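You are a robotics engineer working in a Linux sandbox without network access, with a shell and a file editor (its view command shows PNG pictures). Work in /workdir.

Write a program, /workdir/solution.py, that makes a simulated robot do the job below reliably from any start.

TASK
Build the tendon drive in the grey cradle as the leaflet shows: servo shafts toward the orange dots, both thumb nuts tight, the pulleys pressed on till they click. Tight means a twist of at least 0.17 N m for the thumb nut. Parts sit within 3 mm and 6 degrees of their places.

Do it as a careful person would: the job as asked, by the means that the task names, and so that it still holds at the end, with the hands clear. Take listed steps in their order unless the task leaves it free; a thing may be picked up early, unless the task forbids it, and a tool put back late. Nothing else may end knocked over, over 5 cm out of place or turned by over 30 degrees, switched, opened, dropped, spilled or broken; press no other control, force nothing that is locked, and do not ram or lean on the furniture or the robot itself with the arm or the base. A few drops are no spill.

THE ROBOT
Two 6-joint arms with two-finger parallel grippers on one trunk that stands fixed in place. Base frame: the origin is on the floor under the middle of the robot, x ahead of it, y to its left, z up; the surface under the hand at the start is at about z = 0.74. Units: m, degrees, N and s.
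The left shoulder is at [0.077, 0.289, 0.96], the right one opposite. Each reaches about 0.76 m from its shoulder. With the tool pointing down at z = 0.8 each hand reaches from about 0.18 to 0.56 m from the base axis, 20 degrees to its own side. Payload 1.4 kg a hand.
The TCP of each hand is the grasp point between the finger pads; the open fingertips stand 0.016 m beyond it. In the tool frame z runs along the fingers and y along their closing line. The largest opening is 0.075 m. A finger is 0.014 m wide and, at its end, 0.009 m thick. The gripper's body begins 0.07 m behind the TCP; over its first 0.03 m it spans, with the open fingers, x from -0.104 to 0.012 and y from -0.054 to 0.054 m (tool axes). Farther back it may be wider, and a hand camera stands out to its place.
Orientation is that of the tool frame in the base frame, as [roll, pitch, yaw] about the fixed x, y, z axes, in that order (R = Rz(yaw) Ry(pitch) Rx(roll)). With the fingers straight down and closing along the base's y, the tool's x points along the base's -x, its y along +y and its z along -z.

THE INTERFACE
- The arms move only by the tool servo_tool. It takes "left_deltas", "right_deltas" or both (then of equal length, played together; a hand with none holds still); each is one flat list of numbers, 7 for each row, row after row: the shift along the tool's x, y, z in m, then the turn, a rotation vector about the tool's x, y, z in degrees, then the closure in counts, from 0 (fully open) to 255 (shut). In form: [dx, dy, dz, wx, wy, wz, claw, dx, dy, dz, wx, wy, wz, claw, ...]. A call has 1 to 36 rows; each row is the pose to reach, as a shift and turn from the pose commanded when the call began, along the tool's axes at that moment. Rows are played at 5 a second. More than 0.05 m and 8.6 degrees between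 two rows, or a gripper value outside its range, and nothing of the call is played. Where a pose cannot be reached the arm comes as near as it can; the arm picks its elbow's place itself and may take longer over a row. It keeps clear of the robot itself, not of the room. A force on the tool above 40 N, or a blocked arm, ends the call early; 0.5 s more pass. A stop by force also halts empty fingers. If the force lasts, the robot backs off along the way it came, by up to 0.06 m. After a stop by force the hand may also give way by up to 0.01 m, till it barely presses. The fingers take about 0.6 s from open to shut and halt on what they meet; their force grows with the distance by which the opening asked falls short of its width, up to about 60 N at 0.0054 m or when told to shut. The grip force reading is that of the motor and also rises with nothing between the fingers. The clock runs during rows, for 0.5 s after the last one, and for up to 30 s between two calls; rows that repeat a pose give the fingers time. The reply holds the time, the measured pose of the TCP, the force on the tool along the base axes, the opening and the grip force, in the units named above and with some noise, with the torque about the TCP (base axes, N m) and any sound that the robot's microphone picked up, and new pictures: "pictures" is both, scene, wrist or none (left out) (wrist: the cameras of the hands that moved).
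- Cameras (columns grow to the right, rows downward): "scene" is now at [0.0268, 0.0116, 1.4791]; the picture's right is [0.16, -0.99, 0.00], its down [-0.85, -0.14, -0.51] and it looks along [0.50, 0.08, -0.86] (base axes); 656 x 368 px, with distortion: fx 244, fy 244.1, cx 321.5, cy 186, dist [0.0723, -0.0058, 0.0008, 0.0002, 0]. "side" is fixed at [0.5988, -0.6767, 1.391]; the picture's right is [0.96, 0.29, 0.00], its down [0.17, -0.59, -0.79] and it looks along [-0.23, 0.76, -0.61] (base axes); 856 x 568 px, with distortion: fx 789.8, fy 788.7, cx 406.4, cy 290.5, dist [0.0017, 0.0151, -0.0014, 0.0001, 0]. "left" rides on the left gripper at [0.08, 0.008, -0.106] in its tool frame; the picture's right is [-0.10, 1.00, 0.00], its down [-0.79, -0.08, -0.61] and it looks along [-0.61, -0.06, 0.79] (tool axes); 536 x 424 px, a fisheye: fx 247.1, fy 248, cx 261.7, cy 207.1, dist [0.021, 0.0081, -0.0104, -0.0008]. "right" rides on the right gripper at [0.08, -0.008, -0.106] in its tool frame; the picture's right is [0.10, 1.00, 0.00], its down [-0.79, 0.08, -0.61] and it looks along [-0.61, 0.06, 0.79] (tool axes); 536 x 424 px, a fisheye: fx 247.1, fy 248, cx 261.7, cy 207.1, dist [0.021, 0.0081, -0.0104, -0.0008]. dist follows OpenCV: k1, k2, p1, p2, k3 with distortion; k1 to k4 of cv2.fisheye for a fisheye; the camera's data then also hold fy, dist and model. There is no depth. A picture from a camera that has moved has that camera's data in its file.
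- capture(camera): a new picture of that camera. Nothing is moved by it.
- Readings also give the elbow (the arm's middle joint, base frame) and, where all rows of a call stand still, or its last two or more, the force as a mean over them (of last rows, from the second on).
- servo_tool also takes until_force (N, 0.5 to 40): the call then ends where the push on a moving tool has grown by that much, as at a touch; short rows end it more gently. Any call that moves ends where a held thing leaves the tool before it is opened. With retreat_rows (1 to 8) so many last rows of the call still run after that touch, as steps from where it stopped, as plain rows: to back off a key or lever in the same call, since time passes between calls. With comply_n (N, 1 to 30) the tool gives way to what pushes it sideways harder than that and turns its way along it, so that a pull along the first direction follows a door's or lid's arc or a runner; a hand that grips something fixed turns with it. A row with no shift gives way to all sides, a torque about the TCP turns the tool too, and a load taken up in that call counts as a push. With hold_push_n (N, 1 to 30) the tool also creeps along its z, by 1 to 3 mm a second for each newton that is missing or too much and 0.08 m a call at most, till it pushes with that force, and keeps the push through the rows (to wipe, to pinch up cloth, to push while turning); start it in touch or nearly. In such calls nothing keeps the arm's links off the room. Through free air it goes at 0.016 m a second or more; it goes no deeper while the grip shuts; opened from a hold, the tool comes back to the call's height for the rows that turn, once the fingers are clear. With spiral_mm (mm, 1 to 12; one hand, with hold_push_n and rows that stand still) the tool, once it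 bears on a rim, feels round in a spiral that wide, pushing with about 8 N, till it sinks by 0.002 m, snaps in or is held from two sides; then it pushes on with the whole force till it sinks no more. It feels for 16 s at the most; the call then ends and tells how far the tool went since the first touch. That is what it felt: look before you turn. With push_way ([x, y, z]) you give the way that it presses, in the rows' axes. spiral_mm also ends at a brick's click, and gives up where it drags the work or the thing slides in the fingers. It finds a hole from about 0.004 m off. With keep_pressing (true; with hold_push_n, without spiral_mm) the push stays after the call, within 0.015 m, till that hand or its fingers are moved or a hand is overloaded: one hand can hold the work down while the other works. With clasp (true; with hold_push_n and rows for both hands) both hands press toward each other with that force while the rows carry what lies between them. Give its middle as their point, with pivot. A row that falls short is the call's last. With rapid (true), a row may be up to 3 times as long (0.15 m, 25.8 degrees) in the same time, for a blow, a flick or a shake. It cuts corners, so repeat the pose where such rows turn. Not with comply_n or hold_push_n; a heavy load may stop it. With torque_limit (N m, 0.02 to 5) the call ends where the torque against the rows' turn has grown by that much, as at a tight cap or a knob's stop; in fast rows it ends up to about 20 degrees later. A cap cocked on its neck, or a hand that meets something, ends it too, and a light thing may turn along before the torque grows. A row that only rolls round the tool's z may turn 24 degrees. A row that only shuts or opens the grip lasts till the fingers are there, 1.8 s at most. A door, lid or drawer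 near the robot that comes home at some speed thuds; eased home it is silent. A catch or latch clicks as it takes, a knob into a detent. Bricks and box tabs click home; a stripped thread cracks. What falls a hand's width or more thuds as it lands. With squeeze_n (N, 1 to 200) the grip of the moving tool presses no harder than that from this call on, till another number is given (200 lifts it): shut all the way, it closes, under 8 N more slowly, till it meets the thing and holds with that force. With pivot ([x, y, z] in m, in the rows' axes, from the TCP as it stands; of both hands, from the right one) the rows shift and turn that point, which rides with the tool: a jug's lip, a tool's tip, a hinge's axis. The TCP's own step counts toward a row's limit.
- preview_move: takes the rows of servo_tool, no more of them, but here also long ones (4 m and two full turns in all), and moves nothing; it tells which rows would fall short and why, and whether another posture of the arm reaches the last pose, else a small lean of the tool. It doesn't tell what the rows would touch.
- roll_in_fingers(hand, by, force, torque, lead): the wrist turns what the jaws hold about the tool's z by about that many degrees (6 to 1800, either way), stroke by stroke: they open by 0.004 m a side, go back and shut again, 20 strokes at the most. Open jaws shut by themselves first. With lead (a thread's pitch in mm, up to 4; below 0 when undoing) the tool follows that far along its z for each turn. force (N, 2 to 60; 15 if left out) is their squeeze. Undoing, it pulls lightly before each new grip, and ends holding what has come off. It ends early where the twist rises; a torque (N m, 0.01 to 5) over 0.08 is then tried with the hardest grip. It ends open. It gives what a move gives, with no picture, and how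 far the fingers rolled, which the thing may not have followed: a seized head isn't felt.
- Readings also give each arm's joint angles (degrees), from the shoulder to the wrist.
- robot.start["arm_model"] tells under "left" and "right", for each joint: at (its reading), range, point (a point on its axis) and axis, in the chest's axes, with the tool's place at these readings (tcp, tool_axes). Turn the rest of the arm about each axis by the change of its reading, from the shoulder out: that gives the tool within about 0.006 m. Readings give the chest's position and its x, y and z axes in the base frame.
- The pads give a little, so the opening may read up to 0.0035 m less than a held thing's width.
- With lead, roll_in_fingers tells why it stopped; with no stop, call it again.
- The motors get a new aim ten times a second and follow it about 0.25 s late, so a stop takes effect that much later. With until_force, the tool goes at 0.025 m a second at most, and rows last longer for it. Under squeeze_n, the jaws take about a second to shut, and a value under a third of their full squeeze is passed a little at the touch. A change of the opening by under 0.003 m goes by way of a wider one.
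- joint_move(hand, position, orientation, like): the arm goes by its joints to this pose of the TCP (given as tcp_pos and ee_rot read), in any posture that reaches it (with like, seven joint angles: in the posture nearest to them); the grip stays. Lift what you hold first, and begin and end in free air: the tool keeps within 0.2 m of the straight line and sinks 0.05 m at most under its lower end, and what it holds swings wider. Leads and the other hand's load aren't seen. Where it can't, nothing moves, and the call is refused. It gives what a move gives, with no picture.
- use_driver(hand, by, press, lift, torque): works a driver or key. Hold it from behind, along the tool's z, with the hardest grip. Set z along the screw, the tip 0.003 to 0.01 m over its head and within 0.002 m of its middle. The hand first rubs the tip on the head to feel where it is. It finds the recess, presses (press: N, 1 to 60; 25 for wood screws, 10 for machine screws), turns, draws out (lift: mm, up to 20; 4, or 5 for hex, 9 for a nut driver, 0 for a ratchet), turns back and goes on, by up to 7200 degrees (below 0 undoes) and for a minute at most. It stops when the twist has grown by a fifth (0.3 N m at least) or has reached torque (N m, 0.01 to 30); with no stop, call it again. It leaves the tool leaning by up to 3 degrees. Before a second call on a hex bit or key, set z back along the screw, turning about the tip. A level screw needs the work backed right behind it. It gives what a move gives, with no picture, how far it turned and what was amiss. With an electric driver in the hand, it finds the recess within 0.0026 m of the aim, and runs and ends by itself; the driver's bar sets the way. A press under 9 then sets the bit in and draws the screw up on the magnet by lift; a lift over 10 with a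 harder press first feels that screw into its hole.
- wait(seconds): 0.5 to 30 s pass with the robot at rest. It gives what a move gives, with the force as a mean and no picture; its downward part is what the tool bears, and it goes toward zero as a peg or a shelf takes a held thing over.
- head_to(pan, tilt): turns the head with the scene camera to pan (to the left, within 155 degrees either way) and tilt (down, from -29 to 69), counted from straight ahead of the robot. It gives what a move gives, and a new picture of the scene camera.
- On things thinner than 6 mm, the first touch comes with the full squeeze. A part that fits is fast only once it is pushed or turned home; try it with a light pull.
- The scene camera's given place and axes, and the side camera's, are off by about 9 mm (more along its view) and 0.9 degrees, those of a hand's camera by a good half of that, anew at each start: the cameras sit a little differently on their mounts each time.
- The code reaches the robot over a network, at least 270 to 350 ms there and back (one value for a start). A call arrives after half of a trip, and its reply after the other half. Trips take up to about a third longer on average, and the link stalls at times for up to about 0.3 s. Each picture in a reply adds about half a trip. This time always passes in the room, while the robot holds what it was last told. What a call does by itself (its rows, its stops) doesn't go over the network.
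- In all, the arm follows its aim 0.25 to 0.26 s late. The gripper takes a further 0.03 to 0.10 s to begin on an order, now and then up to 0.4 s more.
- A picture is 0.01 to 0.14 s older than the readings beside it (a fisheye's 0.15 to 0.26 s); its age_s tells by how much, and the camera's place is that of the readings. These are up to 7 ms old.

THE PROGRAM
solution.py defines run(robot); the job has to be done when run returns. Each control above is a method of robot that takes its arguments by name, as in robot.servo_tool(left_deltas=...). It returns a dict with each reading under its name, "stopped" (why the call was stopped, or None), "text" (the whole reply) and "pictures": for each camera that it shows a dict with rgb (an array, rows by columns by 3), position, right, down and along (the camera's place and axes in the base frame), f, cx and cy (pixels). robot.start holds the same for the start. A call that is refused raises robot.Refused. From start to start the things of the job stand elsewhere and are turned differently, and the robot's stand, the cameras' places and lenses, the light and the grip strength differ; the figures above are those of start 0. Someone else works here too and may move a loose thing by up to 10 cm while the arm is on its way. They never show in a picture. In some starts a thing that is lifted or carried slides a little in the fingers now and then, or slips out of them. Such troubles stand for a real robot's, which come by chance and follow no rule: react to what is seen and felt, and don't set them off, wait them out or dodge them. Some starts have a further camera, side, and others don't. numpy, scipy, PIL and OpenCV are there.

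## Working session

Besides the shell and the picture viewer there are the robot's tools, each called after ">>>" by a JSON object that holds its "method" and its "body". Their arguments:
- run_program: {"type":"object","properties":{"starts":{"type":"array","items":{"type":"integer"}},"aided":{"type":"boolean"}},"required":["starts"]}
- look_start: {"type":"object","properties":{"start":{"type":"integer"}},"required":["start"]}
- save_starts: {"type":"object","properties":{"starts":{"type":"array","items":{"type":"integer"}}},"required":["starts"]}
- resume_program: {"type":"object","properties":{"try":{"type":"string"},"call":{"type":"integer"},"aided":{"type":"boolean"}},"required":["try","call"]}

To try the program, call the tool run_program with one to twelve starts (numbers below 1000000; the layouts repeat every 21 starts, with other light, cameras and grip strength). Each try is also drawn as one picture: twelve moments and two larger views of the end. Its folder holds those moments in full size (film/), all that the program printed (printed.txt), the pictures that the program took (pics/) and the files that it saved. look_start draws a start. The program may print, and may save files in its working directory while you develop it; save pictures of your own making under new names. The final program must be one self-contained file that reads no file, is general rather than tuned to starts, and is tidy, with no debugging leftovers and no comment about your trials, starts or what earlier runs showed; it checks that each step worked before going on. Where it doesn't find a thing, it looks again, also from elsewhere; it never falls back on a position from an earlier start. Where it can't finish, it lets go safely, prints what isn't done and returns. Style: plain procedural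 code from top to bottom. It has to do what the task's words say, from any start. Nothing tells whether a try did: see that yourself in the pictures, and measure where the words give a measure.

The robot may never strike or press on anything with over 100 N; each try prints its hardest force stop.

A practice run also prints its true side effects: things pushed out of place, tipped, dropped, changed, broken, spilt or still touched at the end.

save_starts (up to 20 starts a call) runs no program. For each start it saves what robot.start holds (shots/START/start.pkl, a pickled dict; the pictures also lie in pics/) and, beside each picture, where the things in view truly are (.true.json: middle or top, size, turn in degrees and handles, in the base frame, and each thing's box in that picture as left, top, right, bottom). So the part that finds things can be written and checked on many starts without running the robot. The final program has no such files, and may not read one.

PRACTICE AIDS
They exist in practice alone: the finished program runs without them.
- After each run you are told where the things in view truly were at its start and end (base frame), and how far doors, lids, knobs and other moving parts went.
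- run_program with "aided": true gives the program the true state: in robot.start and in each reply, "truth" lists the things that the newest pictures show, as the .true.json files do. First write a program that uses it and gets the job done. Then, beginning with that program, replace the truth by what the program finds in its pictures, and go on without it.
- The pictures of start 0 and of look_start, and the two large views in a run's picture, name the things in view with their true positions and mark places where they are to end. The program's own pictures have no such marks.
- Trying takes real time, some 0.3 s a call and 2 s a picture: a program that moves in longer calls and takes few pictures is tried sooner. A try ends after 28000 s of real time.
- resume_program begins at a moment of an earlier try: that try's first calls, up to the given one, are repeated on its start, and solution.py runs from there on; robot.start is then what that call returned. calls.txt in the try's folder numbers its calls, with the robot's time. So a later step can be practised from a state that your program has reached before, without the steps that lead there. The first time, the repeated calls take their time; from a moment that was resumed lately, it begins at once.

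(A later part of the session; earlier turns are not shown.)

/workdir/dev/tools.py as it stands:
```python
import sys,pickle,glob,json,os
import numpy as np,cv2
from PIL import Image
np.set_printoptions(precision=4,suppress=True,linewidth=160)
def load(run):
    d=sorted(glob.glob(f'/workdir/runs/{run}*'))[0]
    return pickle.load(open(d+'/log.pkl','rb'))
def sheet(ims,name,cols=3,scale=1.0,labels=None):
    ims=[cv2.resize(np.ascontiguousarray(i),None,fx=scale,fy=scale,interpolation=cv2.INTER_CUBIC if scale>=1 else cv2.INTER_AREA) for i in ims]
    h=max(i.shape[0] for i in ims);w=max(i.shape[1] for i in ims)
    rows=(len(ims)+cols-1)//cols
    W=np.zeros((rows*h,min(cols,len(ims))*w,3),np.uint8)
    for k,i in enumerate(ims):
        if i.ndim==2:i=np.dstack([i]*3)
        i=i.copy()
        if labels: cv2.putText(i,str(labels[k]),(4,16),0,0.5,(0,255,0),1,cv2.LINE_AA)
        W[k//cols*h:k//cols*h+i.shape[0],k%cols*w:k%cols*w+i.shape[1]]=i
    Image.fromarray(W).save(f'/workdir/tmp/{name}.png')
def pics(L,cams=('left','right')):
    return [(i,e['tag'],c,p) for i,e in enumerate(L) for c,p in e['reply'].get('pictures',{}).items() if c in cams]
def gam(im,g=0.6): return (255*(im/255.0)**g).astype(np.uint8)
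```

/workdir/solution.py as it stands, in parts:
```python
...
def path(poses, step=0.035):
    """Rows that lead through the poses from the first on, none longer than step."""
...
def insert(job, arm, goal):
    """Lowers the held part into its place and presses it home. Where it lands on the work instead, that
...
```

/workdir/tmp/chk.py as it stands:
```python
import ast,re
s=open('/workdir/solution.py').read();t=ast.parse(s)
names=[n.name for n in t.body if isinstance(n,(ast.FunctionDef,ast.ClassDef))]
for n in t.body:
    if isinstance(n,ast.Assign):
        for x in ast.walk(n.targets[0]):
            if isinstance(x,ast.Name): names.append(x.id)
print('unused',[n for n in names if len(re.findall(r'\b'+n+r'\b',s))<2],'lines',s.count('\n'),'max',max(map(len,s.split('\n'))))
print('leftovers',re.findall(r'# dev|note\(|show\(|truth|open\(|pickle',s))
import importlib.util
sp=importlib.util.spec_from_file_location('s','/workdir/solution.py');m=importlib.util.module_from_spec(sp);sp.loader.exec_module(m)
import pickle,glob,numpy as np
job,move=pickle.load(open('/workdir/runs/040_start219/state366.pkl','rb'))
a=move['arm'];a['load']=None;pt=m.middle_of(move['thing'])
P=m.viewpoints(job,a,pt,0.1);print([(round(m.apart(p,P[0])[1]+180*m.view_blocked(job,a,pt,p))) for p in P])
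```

>>> {"method": "run_program", "body": {"starts": [264,265,266,267,268,269,270,271,272,273,274,275], "aided": false}}

```text
start 264: the program ran to its end; ended at 1340 s after 606 calls; force stops 0; side effects: none; picture: runs/044_start264/film.png
truly, at the start (base frame, m): servo middle [0.396, -0.06, 0.765], turned 28.0 degrees; servo middle [0.386, 0.046, 0.765], turned 149.0 degrees; servo middle [0.572, 0.03, 0.765], turned 7.0 degrees; clamp plate middle [0.666, 0.019, 0.756], turned -67.0 degrees; thumb nut middle [0.61, 0.241, 0.746], turned -17.0 degrees; thumb nut middle [0.527, -0.147, 0.746], turned 113.0 degrees; tendon pulley middle [0.454, 0.195, 0.747], turned -125.0 degrees; tendon pulley middle [0.465, -0.178, 0.747], turned -177.0 degrees; tendon pulley middle [0.365, -0.173, 0.747], turned 81.0 degrees; folded orange t-shirt middle [0.516, -0.537, 0.792], turned -90.0 degrees; folded orange t-shirt middle [0.516, -0.542, 0.771], turned -89.0 degrees; folded orange t-shirt middle [0.516, -0.537, 0.75], turned -91.0 degrees
truly, at the end (base frame, m): servo middle [0.486, -0.038, 0.771], turned -90.0 degrees; servo middle [0.486, 0.0, 0.771], turned 90.0 degrees; servo middle [0.486, 0.038, 0.771], turned -90.0 degrees; clamp plate middle [0.486, 0.001, 0.785], turned -90.0 degrees; thumb nut middle [0.486, 0.085, 0.794], turned 21.0 degrees; thumb nut middle [0.486, -0.085, 0.794], turned 176.0 degrees; tendon pulley middle [0.496, 0.038, 0.796], turned -116.0 degrees; tendon pulley middle [0.476, 0.0, 0.796], turned 172.0 degrees; tendon pulley middle [0.496, -0.038, 0.796], turned 29.0 degrees
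The tendon drive is built.

start 265: the program ran to its end; ended at 1673 s after 725 calls; force stops 0; side effects: none; picture: runs/044_start265/film.png
truly, at the start (base frame, m): servo middle [0.572, 0.129, 0.765], turned 153.0 degrees; servo middle [0.492, 0.204, 0.765], turned -37.0 degrees; servo middle [0.29, 0.012, 0.765], turned 103.0 degrees; clamp plate middle [0.501, 0.052, 0.756], turned -88.0 degrees; thumb nut middle [0.286, -0.176, 0.746], turned -29.0 degrees; thumb nut middle [0.336, -0.148, 0.746], turned -166.0 degrees; tendon pulley middle [0.415, -0.208, 0.747], turned -69.0 degrees; tendon pulley middle [0.325, 0.18, 0.747], turned 150.0 degrees; tendon pulley middle [0.369, -0.099, 0.747], turned -3.0 degrees; plate rest middle [0.501, 0.052, 0.747], turned -88.0 degrees; folded orange t-shirt middle [0.416, -0.487, 0.792], turned -90.0 degrees; folded orange t-shirt middle [0.417, -0.492, 0.771], turned -89.0 degrees; folded orange t-shirt middle [0.416, -0.486, 0.75], turned -91.0 degrees
truly, at the end (base frame, m): servo middle [0.386, 0.05, 0.771], turned 90.0 degrees; servo middle [0.386, 0.088, 0.771], turned -90.0 degrees; servo middle [0.386, 0.012, 0.771], turned -90.0 degrees; clamp plate middle [0.386, 0.05, 0.785], turned -91.0 degrees; thumb nut middle [0.386, 0.135, 0.794], turned 98.0 degrees; thumb nut middle [0.386, -0.035, 0.794], turned 124.0 degrees; tendon pulley middle [0.396, 0.012, 0.796], turned 111.0 degrees; tendon pulley middle [0.396, 0.089, 0.796], turned -40.0 degrees; tendon pulley middle [0.376, 0.05, 0.796], turned 17.0 degrees; folded orange t-shirt middle [0.416, -0.487, 0.792], turned -90.0 degrees; folded orange t-shirt middle [0.417, -0.492, 0.771], turned -89.0 degrees
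the left arm did not get there: stopped in row 5 (left hand): the held thing left the tool; the commanded pose is now the measured one
the left arm did not get there: stopped in row 5 (left hand): the held thing left the tool; the commanded pose is now the measured one
the servo has slipped out of the fingers
the nut is not where it was
The tendon drive is built.

start 266: the program ran to its end; ended at 1426 s after 680 calls; force stops 0; side effects: none; picture: runs/044_start266/film.png
truly, at the start (base frame, m): servo middle [0.469, 0.186, 0.765], turned 13.0 degrees; servo middle [0.429, -0.13, 0.765], turned 132.0 degrees; servo middle [0.399, 0.243, 0.765], turned 77.0 degrees; clamp plate middle [0.615, -0.006, 0.756], turned -84.0 degrees; thumb nut middle [0.401, 0.029, 0.746], turned -107.0 degrees; thumb nut middle [0.62, -0.199, 0.746], turned 174.0 degrees; tendon pulley middle [0.492, -0.156, 0.747], turned -119.0 degrees; tendon pulley middle [0.552, -0.176, 0.747], turned 173.0 degrees; tendon pulley middle [0.44, -0.269, 0.747], turned 27.0 degrees; folded orange t-shirt middle [0.516, -0.537, 0.792], turned -90.0 degrees; folded orange t-shirt middle [0.517, -0.542, 0.771], turned -89.0 degrees; folded orange t-shirt middle [0.516, -0.536, 0.75], turned -91.0 degrees
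truly, at the end (base frame, m): servo middle [0.486, -0.038, 0.771], turned -90.0 degrees; servo middle [0.486, 0.001, 0.771], turned 90.0 degrees; servo middle [0.486, 0.039, 0.771], turned -90.0 degrees; clamp plate middle [0.486, 0.001, 0.785], turned -90.0 degrees; thumb nut middle [0.486, -0.085, 0.794], turned 92.0 degrees; thumb nut middle [0.486, 0.085, 0.794], turned -121.0 degrees; tendon pulley middle [0.476, 0.001, 0.796], turned -123.0 degrees; tendon pulley middle [0.496, 0.039, 0.796], turned -140.0 degrees; tendon pulley middle [0.496, -0.038, 0.796], turned 82.0 degrees
the plate is not where it was
The tendon drive is built.

start 267: the program ran to its end; ended at 1138 s after 545 calls; force stops 0; side effects: none; picture: runs/044_start267/film.png
truly, at the start (base frame, m): servo middle [0.333, 0.161, 0.765], turned -169.0 degrees; servo middle [0.508, 0.256, 0.765], turned 58.0 degrees; servo middle [0.35, 0.312, 0.765], turned -156.0 degrees; clamp plate middle [0.575, 0.0, 0.756], turned -89.0 degrees; thumb nut middle [0.52, 0.153, 0.746], turned -7.0 degrees; thumb nut middle [0.441, 0.197, 0.746], turned 149.0 degrees; tendon pulley middle [0.364, -0.111, 0.747], turned -64.0 degrees; tendon pulley middle [0.402, -0.252, 0.747], turned -78.0 degrees; tendon pulley middle [0.48, -0.119, 0.747], turned -133.0 degrees; folded orange t-shirt middle [0.466, -0.487, 0.792], turned -90.0 degrees; folded orange t-shirt middle [0.467, -0.492, 0.771], turned -89.0 degrees; folded orange t-shirt middle [0.466, -0.486, 0.75], turned -91.0 degrees
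truly, at the end (base frame, m): servo middle [0.436, 0.088, 0.771], turned -90.0 degrees; servo middle [0.436, 0.05, 0.771], turned 90.0 degrees; servo middle [0.436, 0.012, 0.771], turned -90.0 degrees; clamp plate middle [0.436, 0.051, 0.785], turned -90.0 degrees; thumb nut middle [0.436, -0.035, 0.794], turned 64.0 degrees; thumb nut middle [0.436, 0.135, 0.794], turned 23.0 degrees; tendon pulley middle [0.426, 0.05, 0.796], turned 135.0 degrees; tendon pulley middle [0.446, 0.012, 0.796], turned 111.0 degrees; tendon pulley middle [0.446, 0.088, 0.796], turned -94.0 degrees; folded orange t-shirt middle [0.466, -0.487, 0.792], turned -90.0 degrees
The tendon drive is built.

start 268: the program ran to its end; ended at 1239 s after 570 calls; force stops 0; side effects: none; picture: runs/044_start268/film.png
truly, at the start (base frame, m): servo middle [0.487, 0.162, 0.765], turned 69.0 degrees; servo middle [0.662, 0.173, 0.765], turned -173.0 degrees; servo middle [0.555, 0.225, 0.765], turned -12.0 degrees; clamp plate middle [0.62, -0.091, 0.756], turned -90.0 degrees; thumb nut middle [0.697, -0.008, 0.746], turned 20.0 degrees; thumb nut middle [0.405, -0.101, 0.746], turned 53.0 degrees; tendon pulley middle [0.516, -0.313, 0.747], turned -51.0 degrees; tendon pulley middle [0.395, -0.198, 0.747], turned 40.0 degrees; tendon pulley middle [0.387, 0.002, 0.747], turned 172.0 degrees
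truly, at the end (base frame, m): servo middle [0.486, 0.0, 0.771], turned 90.0 degrees; servo middle [0.486, -0.038, 0.771], turned -90.0 degrees; servo middle [0.486, 0.038, 0.771], turned -90.0 degrees; clamp plate middle [0.486, 0.001, 0.785], turned -90.0 degrees; thumb nut middle [0.486, 0.085, 0.794], turned 82.0 degrees; thumb nut middle [0.486, -0.085, 0.794], turned 19.0 degrees; tendon pulley middle [0.496, 0.038, 0.796], turned 18.0 degrees; tendon pulley middle [0.496, -0.038, 0.796], turned -110.0 degrees; tendon pulley middle [0.476, 0.0, 0.796], turned -167.0 degrees
The tendon drive is built.

start 269: the program ran to its end; ended at 1543 s after 687 calls; force stops 0; side effects: none; picture: runs/044_start269/film.png
truly, at the start (base frame, m): servo middle [0.526, 0.297, 0.765], turned 122.0 degrees; servo middle [0.37, 0.26, 0.765], turned 122.0 degrees; servo middle [0.647, 0.245, 0.765], turned -43.0 degrees; clamp plate middle [0.62, 0.046, 0.756], turned -114.0 degrees; thumb nut middle [0.363, -0.106, 0.746], turned -63.0 degrees; thumb nut middle [0.513, -0.01, 0.746], turned 174.0 degrees; tendon pulley middle [0.351, -0.055, 0.747], turned 80.0 degrees; tendon pulley middle [0.528, -0.094, 0.747], turned 78.0 degrees; tendon pulley middle [0.558, -0.148, 0.747], turned 26.0 degrees; plate rest middle [0.62, 0.046, 0.747], turned -114.0 degrees
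truly, at the end (base frame, m): servo middle [0.436, 0.062, 0.771], turned -90.0 degrees; servo middle [0.436, 0.1, 0.771], turned 90.0 degrees; servo middle [0.436, 0.138, 0.771], turned -91.0 degrees; clamp plate middle [0.436, 0.1, 0.785], turned -90.0 degrees; thumb nut middle [0.436, 0.015, 0.794], turned -134.0 degrees; thumb nut middle [0.436, 0.185, 0.794], turned -108.0 degrees; tendon pulley middle [0.426, 0.1, 0.796], turned 68.0 degrees; tendon pulley middle [0.446, 0.062, 0.796], turned -174.0 degrees; tendon pulley middle [0.446, 0.138, 0.796], turned 70.0 degrees; folded orange t-shirt middle [0.466, -0.437, 0.792], turned -90.0 degrees; folded orange t-shirt middle [0.466, -0.442, 0.771], turned -89.0 degrees
the left arm did not get there: stopped in row 5 (left hand): the held thing left the tool; the commanded pose is now the measured one
the right arm did not get there: stopped in row 9 (right hand): the held thing left the tool; the commanded pose is now the measured one
the pulley is not where it was
The tendon drive is built.

start 270: the program ran to its end; ended at 1329 s after 640 calls; force stops 0; side effects: none; picture: runs/044_start270/film.png
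truly, at the start (base frame, m): servo middle [0.325, 0.252, 0.765], turned -5.0 degrees; servo middle [0.4, 0.349, 0.765], turned -145.0 degrees; servo middle [0.583, 0.294, 0.765], turned 161.0 degrees; clamp plate middle [0.51, 0.067, 0.756], turned -88.0 degrees; thumb nut middle [0.405, -0.07, 0.746], turned -76.0 degrees; thumb nut middle [0.281, 0.13, 0.746], turned -138.0 degrees; tendon pulley middle [0.358, -0.153, 0.747], turned -65.0 degrees; tendon pulley middle [0.661, -0.049, 0.747], turned 136.0 degrees; tendon pulley middle [0.578, -0.045, 0.747], turned -81.0 degrees; plate rest middle [0.51, 0.067, 0.747], turned -88.0 degrees; folded orange t-shirt middle [0.416, -0.437, 0.792], turned -90.0 degrees; folded orange t-shirt middle [0.416, -0.442, 0.771], turned -89.0 degrees; folded orange t-shirt middle [0.416, -0.437, 0.75], turned -91.0 degrees
truly, at the end (base frame, m): servo middle [0.386, 0.1, 0.771], turned 90.0 degrees; servo middle [0.386, 0.138, 0.771], turned -90.0 degrees; servo middle [0.386, 0.062, 0.771], turned -90.0 degrees; clamp plate middle [0.386, 0.1, 0.785], turned -90.0 degrees; thumb nut middle [0.386, 0.015, 0.794], turned -77.0 degrees; thumb nut middle [0.386, 0.185, 0.794], turned -136.0 degrees; tendon pulley middle [0.376, 0.1, 0.796], turned 145.0 degrees; tendon pulley middle [0.396, 0.062, 0.796], turned -102.0 degrees; tendon pulley middle [0.396, 0.138, 0.796], turned -40.0 degrees; folded orange t-shirt middle [0.416, -0.437, 0.792], turned -90.0 degrees; folded orange t-shirt middle [0.416, -0.442, 0.771], turned -89.0 degrees; folded orange t-shirt middle [0.416, -0.437, 0.75], turned -91.0 degrees
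the nut is not where it was
The tendon drive is built.

start 271: the program ran to its end; ended at 1095 s after 541 calls; force stops 0; side effects: none; picture: runs/044_start271/film.png
truly, at the start (base frame, m): servo middle [0.507, 0.191, 0.765], turned 44.0 degrees; servo middle [0.338, 0.239, 0.765], turned -28.0 degrees; servo middle [0.484, 0.259, 0.765], turned -110.0 degrees; clamp plate middle [0.502, -0.072, 0.756], turned -88.0 degrees; thumb nut middle [0.336, -0.089, 0.746], turned 32.0 degrees; thumb nut middle [0.49, 0.111, 0.746], turned -60.0 degrees; tendon pulley middle [0.308, 0.169, 0.747], turned 9.0 degrees; tendon pulley middle [0.403, -0.145, 0.747], turned -13.0 degrees; tendon pulley middle [0.276, 0.044, 0.747], turned 111.0 degrees; folded orange t-shirt middle [0.416, -0.487, 0.792], turned -90.0 degrees; folded orange t-shirt middle [0.417, -0.492, 0.771], turned -89.0 degrees; folded orange t-shirt middle [0.416, -0.486, 0.75], turned -91.0 degrees
truly, at the end (base frame, m): servo middle [0.386, 0.05, 0.771], turned 90.0 degrees; servo middle [0.386, 0.088, 0.771], turned -90.0 degrees; servo middle [0.386, 0.012, 0.771], turned -90.0 degrees; clamp plate middle [0.386, 0.051, 0.785], turned -90.0 degrees; thumb nut middle [0.386, 0.135, 0.794], turned -133.0 degrees; thumb nut middle [0.386, -0.035, 0.794], turned 159.0 degrees; tendon pulley middle [0.376, 0.05, 0.796], turned -41.0 degrees; tendon pulley middle [0.396, 0.012, 0.796], turned 147.0 degrees; tendon pulley middle [0.396, 0.088, 0.796], turned 71.0 degrees; folded orange t-shirt middle [0.416, -0.487, 0.792], turned -90.0 degrees; folded orange t-shirt middle [0.417, -0.492, 0.771], turned -89.0 degrees
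The tendon drive is built.

start 272: the program ran to its end; ended at 1375 s after 659 calls; force stops 0; side effects: none; picture: runs/044_start272/film.png
truly, at the start (base frame, m): servo middle [0.595, 0.304, 0.765], turned -9.0 degrees; servo middle [0.443, 0.345, 0.765], turned 63.0 degrees; servo middle [0.478, 0.275, 0.765], turned 41.0 degrees; clamp plate middle [0.59, 0.105, 0.756], turned -77.0 degrees; thumb nut middle [0.61, -0.126, 0.746], turned -169.0 degrees; thumb nut middle [0.556, -0.155, 0.746], turned -131.0 degrees; tendon pulley middle [0.342, 0.046, 0.747], turned 35.0 degrees; tendon pulley middle [0.388, -0.051, 0.747], turned 15.0 degrees; tendon pulley middle [0.332, 0.187, 0.747], turned -92.0 degrees; plate rest middle [0.59, 0.105, 0.747], turned -77.0 degrees
truly, at the end (base frame, m): servo middle [0.436, 0.062, 0.771], turned -90.0 degrees; servo middle [0.436, 0.1, 0.771], turned 90.0 degrees; servo middle [0.436, 0.138, 0.771], turned -90.0 degrees; clamp plate middle [0.436, 0.101, 0.785], turned -90.0 degrees; thumb nut middle [0.436, 0.185, 0.794], turned -46.0 degrees; thumb nut middle [0.436, 0.015, 0.794], turned -35.0 degrees; tendon pulley middle [0.446, 0.138, 0.796], turned 65.0 degrees; tendon pulley middle [0.446, 0.062, 0.796], turned 60.0 degrees; tendon pulley middle [0.426, 0.1, 0.796], turned -121.0 degrees; folded orange t-shirt middle [0.466, -0.437, 0.792], turned -90.0 degrees; folded orange t-shirt middle [0.467, -0.442, 0.771], turned -89.0 degrees
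The tendon drive is built.

start 273: the program ran to its end; ended at 1473 s after 654 calls; force stops 0; side effects: none; picture: runs/044_start273/film.png
truly, at the start (base frame, m): servo middle [0.375, 0.268, 0.765], turned 27.0 degrees; servo middle [0.517, -0.002, 0.765], turned -150.0 degrees; servo middle [0.344, -0.042, 0.765], turned -167.0 degrees; clamp plate middle [0.61, 0.054, 0.756], turned -95.0 degrees; thumb nut middle [0.417, -0.233, 0.746], turned -107.0 degrees; thumb nut middle [0.383, -0.167, 0.746], turned -78.0 degrees; tendon pulley middle [0.487, -0.118, 0.747], turned 179.0 degrees; tendon pulley middle [0.591, -0.109, 0.747], turned -72.0 degrees; tendon pulley middle [0.664, -0.085, 0.747], turned -58.0 degrees; plate rest middle [0.61, 0.054, 0.747], turned -95.0 degrees
truly, at the end (base frame, m): servo middle [0.436, 0.0, 0.771], turned 90.0 degrees; servo middle [0.436, -0.038, 0.771], turned -90.0 degrees; servo middle [0.436, 0.038, 0.771], turned -90.0 degrees; clamp plate middle [0.436, 0.001, 0.785], turned -90.0 degrees; thumb nut middle [0.436, 0.085, 0.794], turned 31.0 degrees; thumb nut middle [0.436, -0.085, 0.794], turned -37.0 degrees; tendon pulley middle [0.426, 0.0, 0.796], turned 168.0 degrees; tendon pulley middle [0.446, 0.038, 0.796], turned -2.0 degrees; tendon pulley middle [0.446, -0.038, 0.796], turned 82.0 degrees
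the plate is not where it was
The tendon drive is built.

start 274: the program ran to its end; ended at 1417 s after 650 calls; force stops 0; side effects: none; picture: runs/044_start274/film.png
truly, at the start (base frame, m): servo middle [0.388, -0.049, 0.765], turned 69.0 degrees; servo middle [0.606, 0.22, 0.765], turned -130.0 degrees; servo middle [0.484, 0.24, 0.765], turned 38.0 degrees; clamp plate middle [0.634, 0.069, 0.756], turned -77.0 degrees; thumb nut middle [0.495, -0.104, 0.746], turned 57.0 degrees; thumb nut middle [0.432, -0.129, 0.746], turned -167.0 degrees; tendon pulley middle [0.652, -0.141, 0.747], turned 173.0 degrees; tendon pulley middle [0.634, -0.197, 0.747], turned -63.0 degrees; tendon pulley middle [0.5, -0.194, 0.747], turned 61.0 degrees; plate rest middle [0.634, 0.069, 0.747], turned -77.0 degrees
truly, at the end (base frame, m): servo middle [0.486, 0.088, 0.771], turned -90.0 degrees; servo middle [0.486, 0.013, 0.771], turned -90.0 degrees; servo middle [0.486, 0.051, 0.771], turned 90.0 degrees; clamp plate middle [0.486, 0.051, 0.785], turned -90.0 degrees; thumb nut middle [0.486, 0.135, 0.794], turned 140.0 degrees; thumb nut middle [0.486, -0.035, 0.794], turned 172.0 degrees; tendon pulley middle [0.496, 0.088, 0.796], turned -157.0 degrees; tendon pulley middle [0.476, 0.051, 0.796], turned -12.0 degrees; tendon pulley middle [0.496, 0.013, 0.796], turned 112.0 degrees
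The tendon drive is built.

start 275: the program ran to its end; ended at 1415 s after 645 calls; force stops 0; side effects: none; picture: runs/044_start275/film.png
truly, at the start (base frame, m): servo middle [0.511, 0.019, 0.765], turned 23.0 degrees; servo middle [0.324, 0.02, 0.765], turned 157.0 degrees; servo middle [0.404, 0.173, 0.765], turned -60.0 degrees; clamp plate middle [0.581, 0.0, 0.756], turned -90.0 degrees; thumb nut middle [0.583, -0.151, 0.746], turned -154.0 degrees; thumb nut middle [0.644, 0.072, 0.746], turned -23.0 degrees; tendon pulley middle [0.371, -0.158, 0.747], turned -128.0 degrees; tendon pulley middle [0.585, -0.268, 0.747], turned 123.0 degrees; tendon pulley middle [0.52, 0.157, 0.747], turned -56.0 degrees; plate rest middle [0.581, 0.0, 0.747], turned -90.0 degrees
truly, at the end (base frame, m): servo middle [0.436, -0.037, 0.771], turned -90.0 degrees; servo middle [0.436, 0.001, 0.771], turned 90.0 degrees; servo middle [0.436, 0.039, 0.771], turned -90.0 degrees; clamp plate middle [0.436, 0.001, 0.785], turned -90.0 degrees; thumb nut middle [0.436, -0.085, 0.794], turned 150.0 degrees; thumb nut middle [0.436, 0.085, 0.794], turned -168.0 degrees; tendon pulley middle [0.446, -0.037, 0.796], turned 33.0 degrees; tendon pulley middle [0.426, 0.001, 0.796], turned -145.0 degrees; tendon pulley middle [0.446, 0.039, 0.796], turned 124.0 degrees
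The tendon drive is built.
```

>>> {"method": "run_program", "body": {"starts": [276,277,278,279,280,281,282,283,284,285,286,287], "aided": false}}

```text
start 276: the program ran to its end; ended at 1644 s after 699 calls; force stops 0; side effects: none; picture: runs/045_start276/film.png
truly, at the start (base frame, m): servo middle [0.388, -0.043, 0.765], turned 63.0 degrees; servo middle [0.469, 0.207, 0.765], turned 120.0 degrees; servo middle [0.393, 0.048, 0.765], turned 85.0 degrees; clamp plate middle [0.584, -0.053, 0.756], turned -103.0 degrees; thumb nut middle [0.676, -0.105, 0.746], turned -77.0 degrees; thumb nut middle [0.695, -0.004, 0.746], turned -34.0 degrees; tendon pulley middle [0.468, -0.169, 0.747], turned 13.0 degrees; tendon pulley middle [0.702, -0.167, 0.747], turned 69.0 degrees; tendon pulley middle [0.569, 0.125, 0.747], turned 1.0 degrees; plate rest middle [0.584, -0.053, 0.747], turned -103.0 degrees
truly, at the end (base frame, m): servo middle [0.486, -0.038, 0.771], turned -90.0 degrees; servo middle [0.486, 0.0, 0.771], turned 90.0 degrees; servo middle [0.486, 0.038, 0.771], turned -90.0 degrees; clamp plate middle [0.486, 0.001, 0.785], turned -90.0 degrees; thumb nut middle [0.486, 0.085, 0.794], turned -128.0 degrees; thumb nut middle [0.486, -0.085, 0.794], turned 74.0 degrees; tendon pulley middle [0.496, -0.038, 0.796], turned -5.0 degrees; tendon pulley middle [0.476, 0.0, 0.796], turned 100.0 degrees; tendon pulley middle [0.496, 0.038, 0.796], turned -38.0 degrees
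the part is out of this grasp's reach
the part is out of this grasp's reach
The tendon drive is built.

start 277: the program ran to its end; ended at 1385 s after 633 calls; force stops 0; side effects: none; picture: runs/045_start277/film.png
truly, at the start (base frame, m): servo middle [0.383, 0.057, 0.765], turned -29.0 degrees; servo middle [0.491, -0.126, 0.765], turned 156.0 degrees; servo middle [0.523, 0.291, 0.765], turned 151.0 degrees; clamp plate middle [0.671, 0.08, 0.756], turned -114.0 degrees; thumb nut middle [0.544, 0.186, 0.746], turned 51.0 degrees; thumb nut middle [0.699, -0.175, 0.746], turned -175.0 degrees; tendon pulley middle [0.592, -0.12, 0.747], turned -151.0 degrees; tendon pulley middle [0.715, -0.059, 0.747], turned 42.0 degrees; tendon pulley middle [0.424, -0.108, 0.747], turned 148.0 degrees; folded orange t-shirt middle [0.516, -0.487, 0.792], turned -90.0 degrees; folded orange t-shirt middle [0.516, -0.492, 0.771], turned -89.0 degrees; folded orange t-shirt middle [0.516, -0.487, 0.75], turned -91.0 degrees; plate rest middle [0.671, 0.08, 0.747], turned -114.0 degrees
truly, at the end (base frame, m): servo middle [0.486, 0.05, 0.771], turned 90.0 degrees; servo middle [0.486, 0.012, 0.771], turned -90.0 degrees; servo middle [0.486, 0.088, 0.771], turned -90.0 degrees; clamp plate middle [0.486, 0.05, 0.785], turned -90.0 degrees; thumb nut middle [0.486, 0.135, 0.794], turned -83.0 degrees; thumb nut middle [0.486, -0.035, 0.794], turned -93.0 degrees; tendon pulley middle [0.476, 0.05, 0.796], turned -80.0 degrees; tendon pulley middle [0.496, 0.088, 0.796], turned 74.0 degrees; tendon pulley middle [0.496, 0.012, 0.796], turned -172.0 degrees
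The tendon drive is built.

start 278: the program ran to its end; ended at 1532 s after 671 calls; force stops 0; side effects: none; picture: runs/045_start278/film.png
truly, at the start (base frame, m): servo middle [0.457, 0.302, 0.765], turned 28.0 degrees; servo middle [0.536, 0.24, 0.765], turned 73.0 degrees; servo middle [0.496, 0.152, 0.765], turned 101.0 degrees; clamp plate middle [0.576, -0.049, 0.756], turned -57.0 degrees; thumb nut middle [0.362, -0.018, 0.746], turned 147.0 degrees; thumb nut middle [0.382, -0.171, 0.746], turned -100.0 degrees; tendon pulley middle [0.336, 0.093, 0.747], turned 36.0 degrees; tendon pulley middle [0.514, -0.185, 0.747], turned 33.0 degrees; tendon pulley middle [0.605, -0.221, 0.747], turned 69.0 degrees; plate rest middle [0.576, -0.049, 0.747], turned -57.0 degrees
truly, at the end (base frame, m): servo middle [0.436, -0.038, 0.771], turned -90.0 degrees; servo middle [0.436, 0.038, 0.771], turned -91.0 degrees; servo middle [0.436, 0.0, 0.771], turned 90.0 degrees; clamp plate middle [0.436, 0.001, 0.785], turned -90.0 degrees; thumb nut middle [0.436, 0.085, 0.794], turned -40.0 degrees; thumb nut middle [0.436, -0.085, 0.794], turned -53.0 degrees; tendon pulley middle [0.446, 0.038, 0.796], turned 17.0 degrees; tendon pulley middle [0.446, -0.038, 0.796], turned 44.0 degrees; tendon pulley middle [0.426, 0.0, 0.796], turned 150.0 degrees
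the servo is not where it was
the nut is not where it was
The tendon drive is built.

start 279: the program ran to its end; ended at 1202 s after 586 calls; force stops 0; side effects: none; picture: runs/045_start279/film.png
truly, at the start (base frame, m): servo middle [0.4, 0.368, 0.765], turned 11.0 degrees; servo middle [0.307, 0.319, 0.765], turned 135.0 degrees; servo middle [0.294, 0.233, 0.765], turned 122.0 degrees; clamp plate middle [0.563, 0.197, 0.756], turned -59.0 degrees; thumb nut middle [0.312, -0.043, 0.746], turned 44.0 degrees; thumb nut middle [0.607, -0.086, 0.746], turned 130.0 degrees; tendon pulley middle [0.318, 0.017, 0.747], turned 169.0 degrees; tendon pulley middle [0.583, 0.053, 0.747], turned -4.0 degrees; tendon pulley middle [0.455, -0.047, 0.747], turned 16.0 degrees; folded orange t-shirt middle [0.416, -0.387, 0.792], turned -90.0 degrees; folded orange t-shirt middle [0.416, -0.392, 0.771], turned -89.0 degrees; folded orange t-shirt middle [0.416, -0.387, 0.75], turned -91.0 degrees; plate rest middle [0.563, 0.197, 0.747], turned -59.0 degrees
truly, at the end (base frame, m): servo middle [0.386, 0.188, 0.771], turned -90.0 degrees; servo middle [0.386, 0.15, 0.771], turned 90.0 degrees; servo middle [0.386, 0.112, 0.771], turned -90.0 degrees; clamp plate middle [0.385, 0.15, 0.785], turned -90.0 degrees; thumb nut middle [0.386, 0.235, 0.794], turned 113.0 degrees; thumb nut middle [0.386, 0.065, 0.794], turned -156.0 degrees; tendon pulley middle [0.376, 0.15, 0.796], turned -39.0 degrees; tendon pulley middle [0.396, 0.112, 0.796], turned -53.0 degrees; tendon pulley middle [0.396, 0.188, 0.796], turned -153.0 degrees; folded orange t-shirt middle [0.416, -0.387, 0.792], turned -90.0 degrees; folded orange t-shirt middle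 [0.416, -0.392, 0.771], turned -89.0 degrees; folded orange t-shirt middle [0.416, -0.387, 0.75], turned -91.0 degrees
The tendon drive is built.

start 280: the program ran to its end; ended at 1346 s after 653 calls; force stops 0; side effects: none; picture: runs/045_start280/film.png
truly, at the start (base frame, m): servo middle [0.332, -0.008, 0.765], turned -157.0 degrees; servo middle [0.502, 0.229, 0.765], turned 70.0 degrees; servo middle [0.637, 0.238, 0.765], turned -57.0 degrees; clamp plate middle [0.542, 0.094, 0.756], turned -72.0 degrees; thumb nut middle [0.558, -0.039, 0.746], turned 88.0 degrees; thumb nut middle [0.662, -0.011, 0.746], turned -4.0 degrees; tendon pulley middle [0.61, -0.222, 0.747], turned 61.0 degrees; tendon pulley middle [0.457, -0.239, 0.747], turned 163.0 degrees; tendon pulley middle [0.455, -0.152, 0.747], turned 171.0 degrees; plate rest middle [0.542, 0.094, 0.747], turned -72.0 degrees
truly, at the end (base frame, m): servo middle [0.436, 0.001, 0.771], turned 90.0 degrees; servo middle [0.436, 0.039, 0.771], turned -90.0 degrees; servo middle [0.436, -0.037, 0.771], turned -90.0 degrees; clamp plate middle [0.436, 0.0, 0.785], turned -91.0 degrees; thumb nut middle [0.436, -0.085, 0.794], turned 46.0 degrees; thumb nut middle [0.436, 0.085, 0.794], turned -154.0 degrees; tendon pulley middle [0.446, 0.039, 0.796], turned 108.0 degrees; tendon pulley middle [0.426, 0.0, 0.796], turned 179.0 degrees; tendon pulley middle [0.446, -0.037, 0.796], turned -12.0 degrees
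the pulley is not where it was
The tendon drive is built.

start 281: the program ran to its end; ended at 1471 s after 670 calls; force stops 0; side effects: none; picture: runs/045_start281/film.png
truly, at the start (base frame, m): servo middle [0.574, 0.263, 0.765], turned -94.0 degrees; servo middle [0.627, 0.146, 0.765], turned -106.0 degrees; servo middle [0.537, 0.207, 0.765], turned 162.0 degrees; clamp plate middle [0.667, -0.085, 0.756], turned -85.0 degrees; thumb nut middle [0.45, 0.006, 0.746], turned -133.0 degrees; thumb nut middle [0.741, 0.105, 0.746], turned 60.0 degrees; tendon pulley middle [0.462, -0.186, 0.747], turned 66.0 degrees; tendon pulley middle [0.444, -0.068, 0.747], turned -160.0 degrees; tendon pulley middle [0.424, 0.083, 0.747], turned 24.0 degrees; plate rest middle [0.667, -0.085, 0.747], turned -85.0 degrees
truly, at the end (base frame, m): servo middle [0.536, 0.038, 0.771], turned -91.0 degrees; servo middle [0.536, -0.038, 0.771], turned -90.0 degrees; servo middle [0.536, 0.0, 0.771], turned 90.0 degrees; clamp plate middle [0.536, 0.0, 0.785], turned -90.0 degrees; thumb nut middle [0.536, 0.085, 0.794], turned 147.0 degrees; thumb nut middle [0.536, -0.085, 0.794], turned 101.0 degrees; tendon pulley middle [0.546, -0.038, 0.796], turned 75.0 degrees; tendon pulley middle [0.526, 0.0, 0.796], turned -98.0 degrees; tendon pulley middle [0.546, 0.038, 0.796], turned 34.0 degrees
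The tendon drive is built.

start 282: the program ran to its end; ended at 1443 s after 659 calls; force stops 0; side effects: none; picture: runs/045_start282/film.png
truly, at the start (base frame, m): servo middle [0.686, 0.289, 0.765], turned 113.0 degrees; servo middle [0.435, 0.229, 0.765], turned -120.0 degrees; servo middle [0.443, 0.343, 0.765], turned -39.0 degrees; clamp plate middle [0.619, 0.15, 0.756], turned -93.0 degrees; thumb nut middle [0.442, -0.204, 0.746], turned -34.0 degrees; thumb nut middle [0.505, -0.099, 0.746], turned 146.0 degrees; tendon pulley middle [0.44, -0.149, 0.747], turned -59.0 degrees; tendon pulley middle [0.407, 0.098, 0.747], turned -95.0 degrees; tendon pulley middle [0.718, 0.069, 0.747], turned -173.0 degrees; plate rest middle [0.619, 0.15, 0.747], turned -93.0 degrees
truly, at the end (base frame, m): servo middle [0.486, 0.05, 0.771], turned 90.0 degrees; servo middle [0.486, 0.088, 0.771], turned -90.0 degrees; servo middle [0.486, 0.012, 0.771], turned -90.0 degrees; clamp plate middle [0.486, 0.05, 0.785], turned -90.0 degrees; thumb nut middle [0.486, -0.035, 0.794], turned -106.0 degrees; thumb nut middle [0.486, 0.135, 0.794], turned 145.0 degrees; tendon pulley middle [0.496, 0.088, 0.796], turned 32.0 degrees; tendon pulley middle [0.476, 0.05, 0.796], turned -155.0 degrees; tendon pulley middle [0.496, 0.012, 0.796], turned 107.0 degrees
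The tendon drive is built.

start 283: the program ran to its end; ended at 1088 s after 545 calls; force stops 0; side effects: none; picture: runs/045_start283/film.png
truly, at the start (base frame, m): servo middle [0.46, 0.329, 0.765], turned -139.0 degrees; servo middle [0.357, 0.152, 0.765], turned -27.0 degrees; servo middle [0.309, 0.193, 0.765], turned 177.0 degrees; clamp plate middle [0.548, 0.145, 0.756], turned -105.0 degrees; thumb nut middle [0.502, -0.007, 0.746], turned 112.0 degrees; thumb nut middle [0.385, -0.078, 0.746], turned -138.0 degrees; tendon pulley middle [0.406, -0.135, 0.747], turned 80.0 degrees; tendon pulley middle [0.374, 0.245, 0.747], turned -167.0 degrees; tendon pulley middle [0.342, 0.032, 0.747], turned 4.0 degrees; plate rest middle [0.548, 0.145, 0.747], turned -105.0 degrees; folded orange t-shirt middle [0.466, -0.387, 0.792], turned -90.0 degrees; folded orange t-shirt middle [0.466, -0.392, 0.771], turned -89.0 degrees; folded orange t-shirt middle [0.466, -0.387, 0.75], turned -91.0 degrees
truly, at the end (base frame, m): servo middle [0.436, 0.188, 0.771], turned -90.0 degrees; servo middle [0.436, 0.112, 0.771], turned -90.0 degrees; servo middle [0.436, 0.15, 0.771], turned 90.0 degrees; clamp plate middle [0.436, 0.15, 0.785], turned -90.0 degrees; thumb nut middle [0.436, 0.235, 0.794], turned -146.0 degrees; thumb nut middle [0.436, 0.065, 0.794], turned 103.0 degrees; tendon pulley middle [0.446, 0.188, 0.796], turned -171.0 degrees; tendon pulley middle [0.446, 0.112, 0.796], turned 151.0 degrees; tendon pulley middle [0.426, 0.15, 0.796], turned -179.0 degrees; folded orange t-shirt middle [0.466, -0.387, 0.792], turned -90.0 degrees; folded orange t-shirt middle [0.466, -0.392, 0.771], turned -89.0 degrees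; folded orange t-shirt middle [0.466, -0.387, 0.75], turned -91.0 degrees
The tendon drive is built.

start 284: the program ran to its end; ended at 1248 s after 595 calls; force stops 0; side effects: none; picture: runs/045_start284/film.png
truly, at the start (base frame, m): servo middle [0.763, 0.373, 0.765], turned -54.0 degrees; servo middle [0.457, 0.41, 0.765], turned 86.0 degrees; servo middle [0.665, 0.336, 0.765], turned -126.0 degrees; clamp plate middle [0.625, 0.127, 0.756], turned -83.0 degrees; thumb nut middle [0.405, 0.247, 0.746], turned -172.0 degrees; thumb nut middle [0.553, 0.113, 0.746], turned 86.0 degrees; tendon pulley middle [0.379, 0.115, 0.747], turned 112.0 degrees; tendon pulley middle [0.521, 0.302, 0.747], turned 124.0 degrees; tendon pulley middle [0.488, -0.048, 0.747], turned -75.0 degrees
truly, at the end (base frame, m): servo middle [0.486, 0.112, 0.771], turned -90.0 degrees; servo middle [0.486, 0.15, 0.771], turned 90.0 degrees; servo middle [0.486, 0.188, 0.771], turned -90.0 degrees; clamp plate middle [0.486, 0.151, 0.785], turned -90.0 degrees; thumb nut middle [0.486, 0.065, 0.794], turned 150.0 degrees; thumb nut middle [0.486, 0.235, 0.794], turned 168.0 degrees; tendon pulley middle [0.476, 0.15, 0.796], turned -76.0 degrees; tendon pulley middle [0.496, 0.188, 0.796], turned 115.0 degrees; tendon pulley middle [0.496, 0.112, 0.796], turned -104.0 degrees; folded orange t-shirt middle [0.516, -0.387, 0.792], turned -90.0 degrees
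The tendon drive is built.

start 285: the program ran to its end; ended at 1219 s after 592 calls; force stops 0; side effects: none; picture: runs/045_start285/film.png
truly, at the start (base frame, m): servo middle [0.396, -0.06, 0.765], turned 28.0 degrees; servo middle [0.386, 0.046, 0.765], turned 149.0 degrees; servo middle [0.572, 0.03, 0.765], turned 7.0 degrees; clamp plate middle [0.666, 0.019, 0.756], turned -67.0 degrees; thumb nut middle [0.61, 0.241, 0.746], turned -17.0 degrees; thumb nut middle [0.527, -0.147, 0.746], turned 113.0 degrees; tendon pulley middle [0.454, 0.195, 0.747], turned -125.0 degrees; tendon pulley middle [0.465, -0.178, 0.747], turned -177.0 degrees; tendon pulley middle [0.365, -0.173, 0.747], turned 81.0 degrees; plate rest middle [0.666, 0.019, 0.747], turned -67.0 degrees
truly, at the end (base frame, m): servo middle [0.486, -0.038, 0.771], turned -90.0 degrees; servo middle [0.486, 0.0, 0.771], turned 90.0 degrees; servo middle [0.486, 0.038, 0.771], turned -90.0 degrees; clamp plate middle [0.487, 0.0, 0.785], turned -90.0 degrees; thumb nut middle [0.486, 0.085, 0.794], turned 43.0 degrees; thumb nut middle [0.486, -0.085, 0.794], turned 178.0 degrees; tendon pulley middle [0.496, 0.038, 0.796], turned -116.0 degrees; tendon pulley middle [0.476, 0.0, 0.796], turned 32.0 degrees; tendon pulley middle [0.496, -0.038, 0.796], turned 29.0 degrees
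The tendon drive is built.

start 286: the program ran to its end; ended at 1158 s after 558 calls; force stops 0; side effects: none; picture: runs/045_start286/film.png
truly, at the start (base frame, m): servo middle [0.572, 0.129, 0.765], turned 153.0 degrees; servo middle [0.492, 0.204, 0.765], turned -37.0 degrees; servo middle [0.29, 0.012, 0.765], turned 103.0 degrees; clamp plate middle [0.501, 0.052, 0.756], turned -88.0 degrees; thumb nut middle [0.286, -0.176, 0.746], turned -29.0 degrees; thumb nut middle [0.336, -0.148, 0.746], turned -166.0 degrees; tendon pulley middle [0.415, -0.208, 0.747], turned -69.0 degrees; tendon pulley middle [0.325, 0.18, 0.747], turned 150.0 degrees; tendon pulley middle [0.369, -0.099, 0.747], turned -3.0 degrees; plate rest middle [0.501, 0.052, 0.747], turned -88.0 degrees; folded orange t-shirt middle [0.416, -0.487, 0.792], turned -90.0 degrees; folded orange t-shirt middle [0.417, -0.492, 0.771], turned -89.0 degrees; folded orange t-shirt middle [0.416, -0.486, 0.75], turned -91.0 degrees
truly, at the end (base frame, m): servo middle [0.386, 0.012, 0.771], turned -90.0 degrees; servo middle [0.386, 0.088, 0.771], turned -90.0 degrees; servo middle [0.386, 0.05, 0.771], turned 90.0 degrees; clamp plate middle [0.386, 0.051, 0.785], turned -90.0 degrees; thumb nut middle [0.386, 0.135, 0.794], turned 122.0 degrees; thumb nut middle [0.386, -0.035, 0.794], turned 168.0 degrees; tendon pulley middle [0.396, 0.012, 0.796], turned 102.0 degrees; tendon pulley middle [0.396, 0.088, 0.796], turned -40.0 degrees; tendon pulley middle [0.376, 0.05, 0.796], turned 18.0 degrees; folded orange t-shirt middle [0.416, -0.487, 0.792], turned -90.0 degrees; folded orange t-shirt middle [0.417, -0.492, 0.771], turned -89.0 degrees
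The tendon drive is built.

start 287: the program ran to its end; ended at 1581 s after 819 calls; force stops 0; side effects: none; picture: runs/045_start287/film.png
truly, at the start (base frame, m): servo middle [0.469, 0.186, 0.765], turned 13.0 degrees; servo middle [0.429, -0.13, 0.765], turned 132.0 degrees; servo middle [0.399, 0.243, 0.765], turned 77.0 degrees; clamp plate middle [0.615, -0.006, 0.756], turned -84.0 degrees; thumb nut middle [0.401, 0.029, 0.746], turned -107.0 degrees; thumb nut middle [0.62, -0.199, 0.746], turned 174.0 degrees; tendon pulley middle [0.491, -0.156, 0.747], turned -119.0 degrees; tendon pulley middle [0.552, -0.176, 0.747], turned 173.0 degrees; tendon pulley middle [0.44, -0.27, 0.747], turned 27.0 degrees; folded orange t-shirt middle [0.516, -0.537, 0.792], turned -90.0 degrees; folded orange t-shirt middle [0.516, -0.542, 0.771], turned -89.0 degrees; folded orange t-shirt middle [0.516, -0.537, 0.75], turned -91.0 degrees; plate rest middle [0.615, -0.006, 0.747], turned -84.0 degrees
truly, at the end (base frame, m): servo middle [0.486, -0.038, 0.771], turned -91.0 degrees; servo middle [0.486, 0.0, 0.771], turned 89.0 degrees; servo middle [0.486, 0.038, 0.771], turned -90.0 degrees; clamp plate middle [0.486, 0.0, 0.785], turned -90.0 degrees; thumb nut middle [0.486, -0.085, 0.794], turned 98.0 degrees; thumb nut middle [0.486, 0.085, 0.794], turned -149.0 degrees; tendon pulley middle [0.476, 0.0, 0.796], turned 77.0 degrees; tendon pulley middle [0.496, 0.038, 0.796], turned -141.0 degrees; tendon pulley middle [0.496, -0.038, 0.796], turned 83.0 degrees
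The tendon drive is built.
```

```bash
cd /workdir; for d in runs/044_* runs/045_*; do cmp -s $d/solution.py solution.py || echo differs $d; done; python3 tmp/chk.py | head -2; ls runs/045_start287/pics | grep png | sed 's/.png//' | tr '\n' ' '; echo; cat runs/044_*/printed.txt runs/045_*/printed.txt | cut -c1-200 | sed -E 's/the (left|right) arm did not get there.*left the tool.*/left the tool/' | sort | uniq -c; cat > tmp/t95.py <<'EOF'
import sys;sys.path.insert(0,'/workdir/dev')
from tools import *
ims=[];names=[]
for d in sorted(glob.glob('/workdir/runs/045_*')):
    f=sorted(x for x in glob.glob(d+'/pics/*.png') if 'scene' not in x and 'side' not in x)[-1]
    ims.append(gam(np.array(Image.open(f).convert('RGB')),0.8));names.append(d[-3:]+' '+os.path.basename(f)[:-4])
sheet(ims,'a',4,0.75,names)
EOF
python3 tmp/t95.py
```

```text
unused [] lines 1652 max 160
leftovers []
000_left 000_right 000_scene 000_side 006_scene 009_left 012_left 016_left 022_right 025_right 029_right 033_scene 036_right 038_right 042_right 049_right 051_right 064_right 068_scene 071_left 073_left 077_left 084_left 096_scene 098_left 101_left 104_left 111_left 113_left 121_left 130_left 143_left 147_scene 149_left 153_left 156_left 165_left 175_scene 177_left 179_left 185_left 191_left 193_left 205_left 210_scene 212_right 215_right 224_right 230_right 241_scene 243_left 245_left 253_left 259_left 261_left 268_left 281_left 285_scene 287_right 289_right 297_right 303_right 305_right 312_right 320_right 328_right 336_right 342_right 351_right 357_right 468_right 473_scene 475_right 477_right 482_right 491_right 493_right 503_right 512_right 520_right 527_right 536_right 544_right 552_right 562_right 571_right 579_right 584_right 592_right 772_right 776_scene 778_right 780_right 787_right 795_right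 797_right 809_right 813_scene 815_right 817_right 822_right 828_right 830_right 841_right 845_scene 847_right 849_right 854_right 860_right 862_right 871_right 
     24 The tendon drive is built.
      4 left the tool
      3 the nut is not where it was
      2 the part is out of this grasp's reach
      2 the plate is not where it was
      2 the pulley is not where it was
      1 the servo has slipped out of the fingers
      1 the servo is not where it was
```

View /workdir/tmp/a.png

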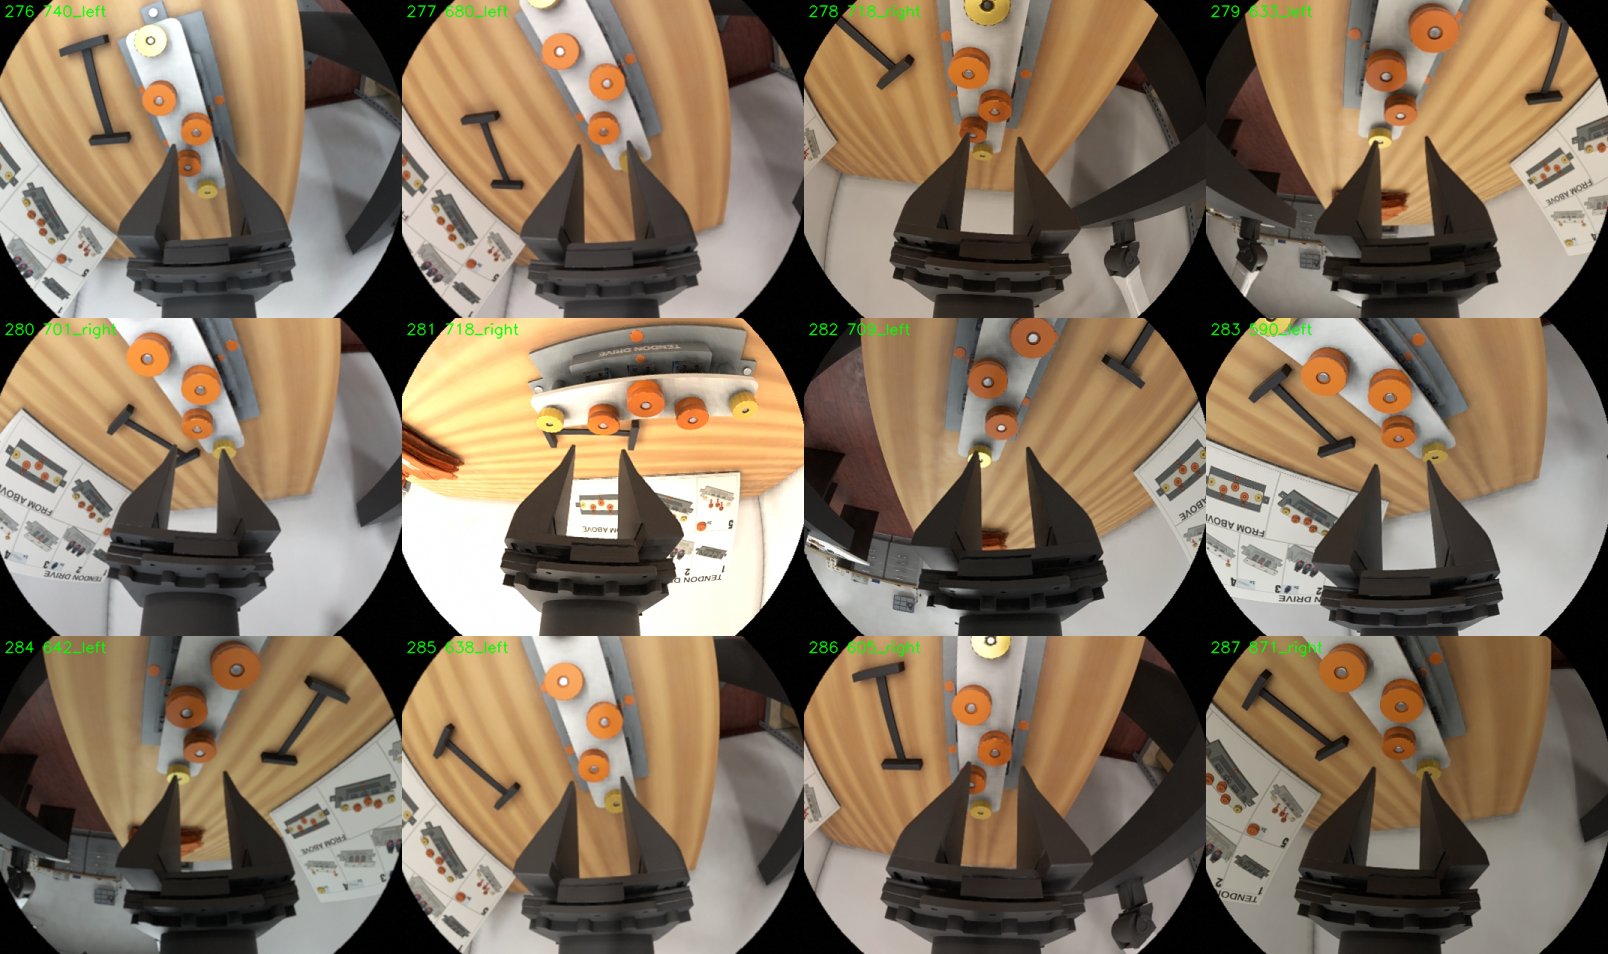

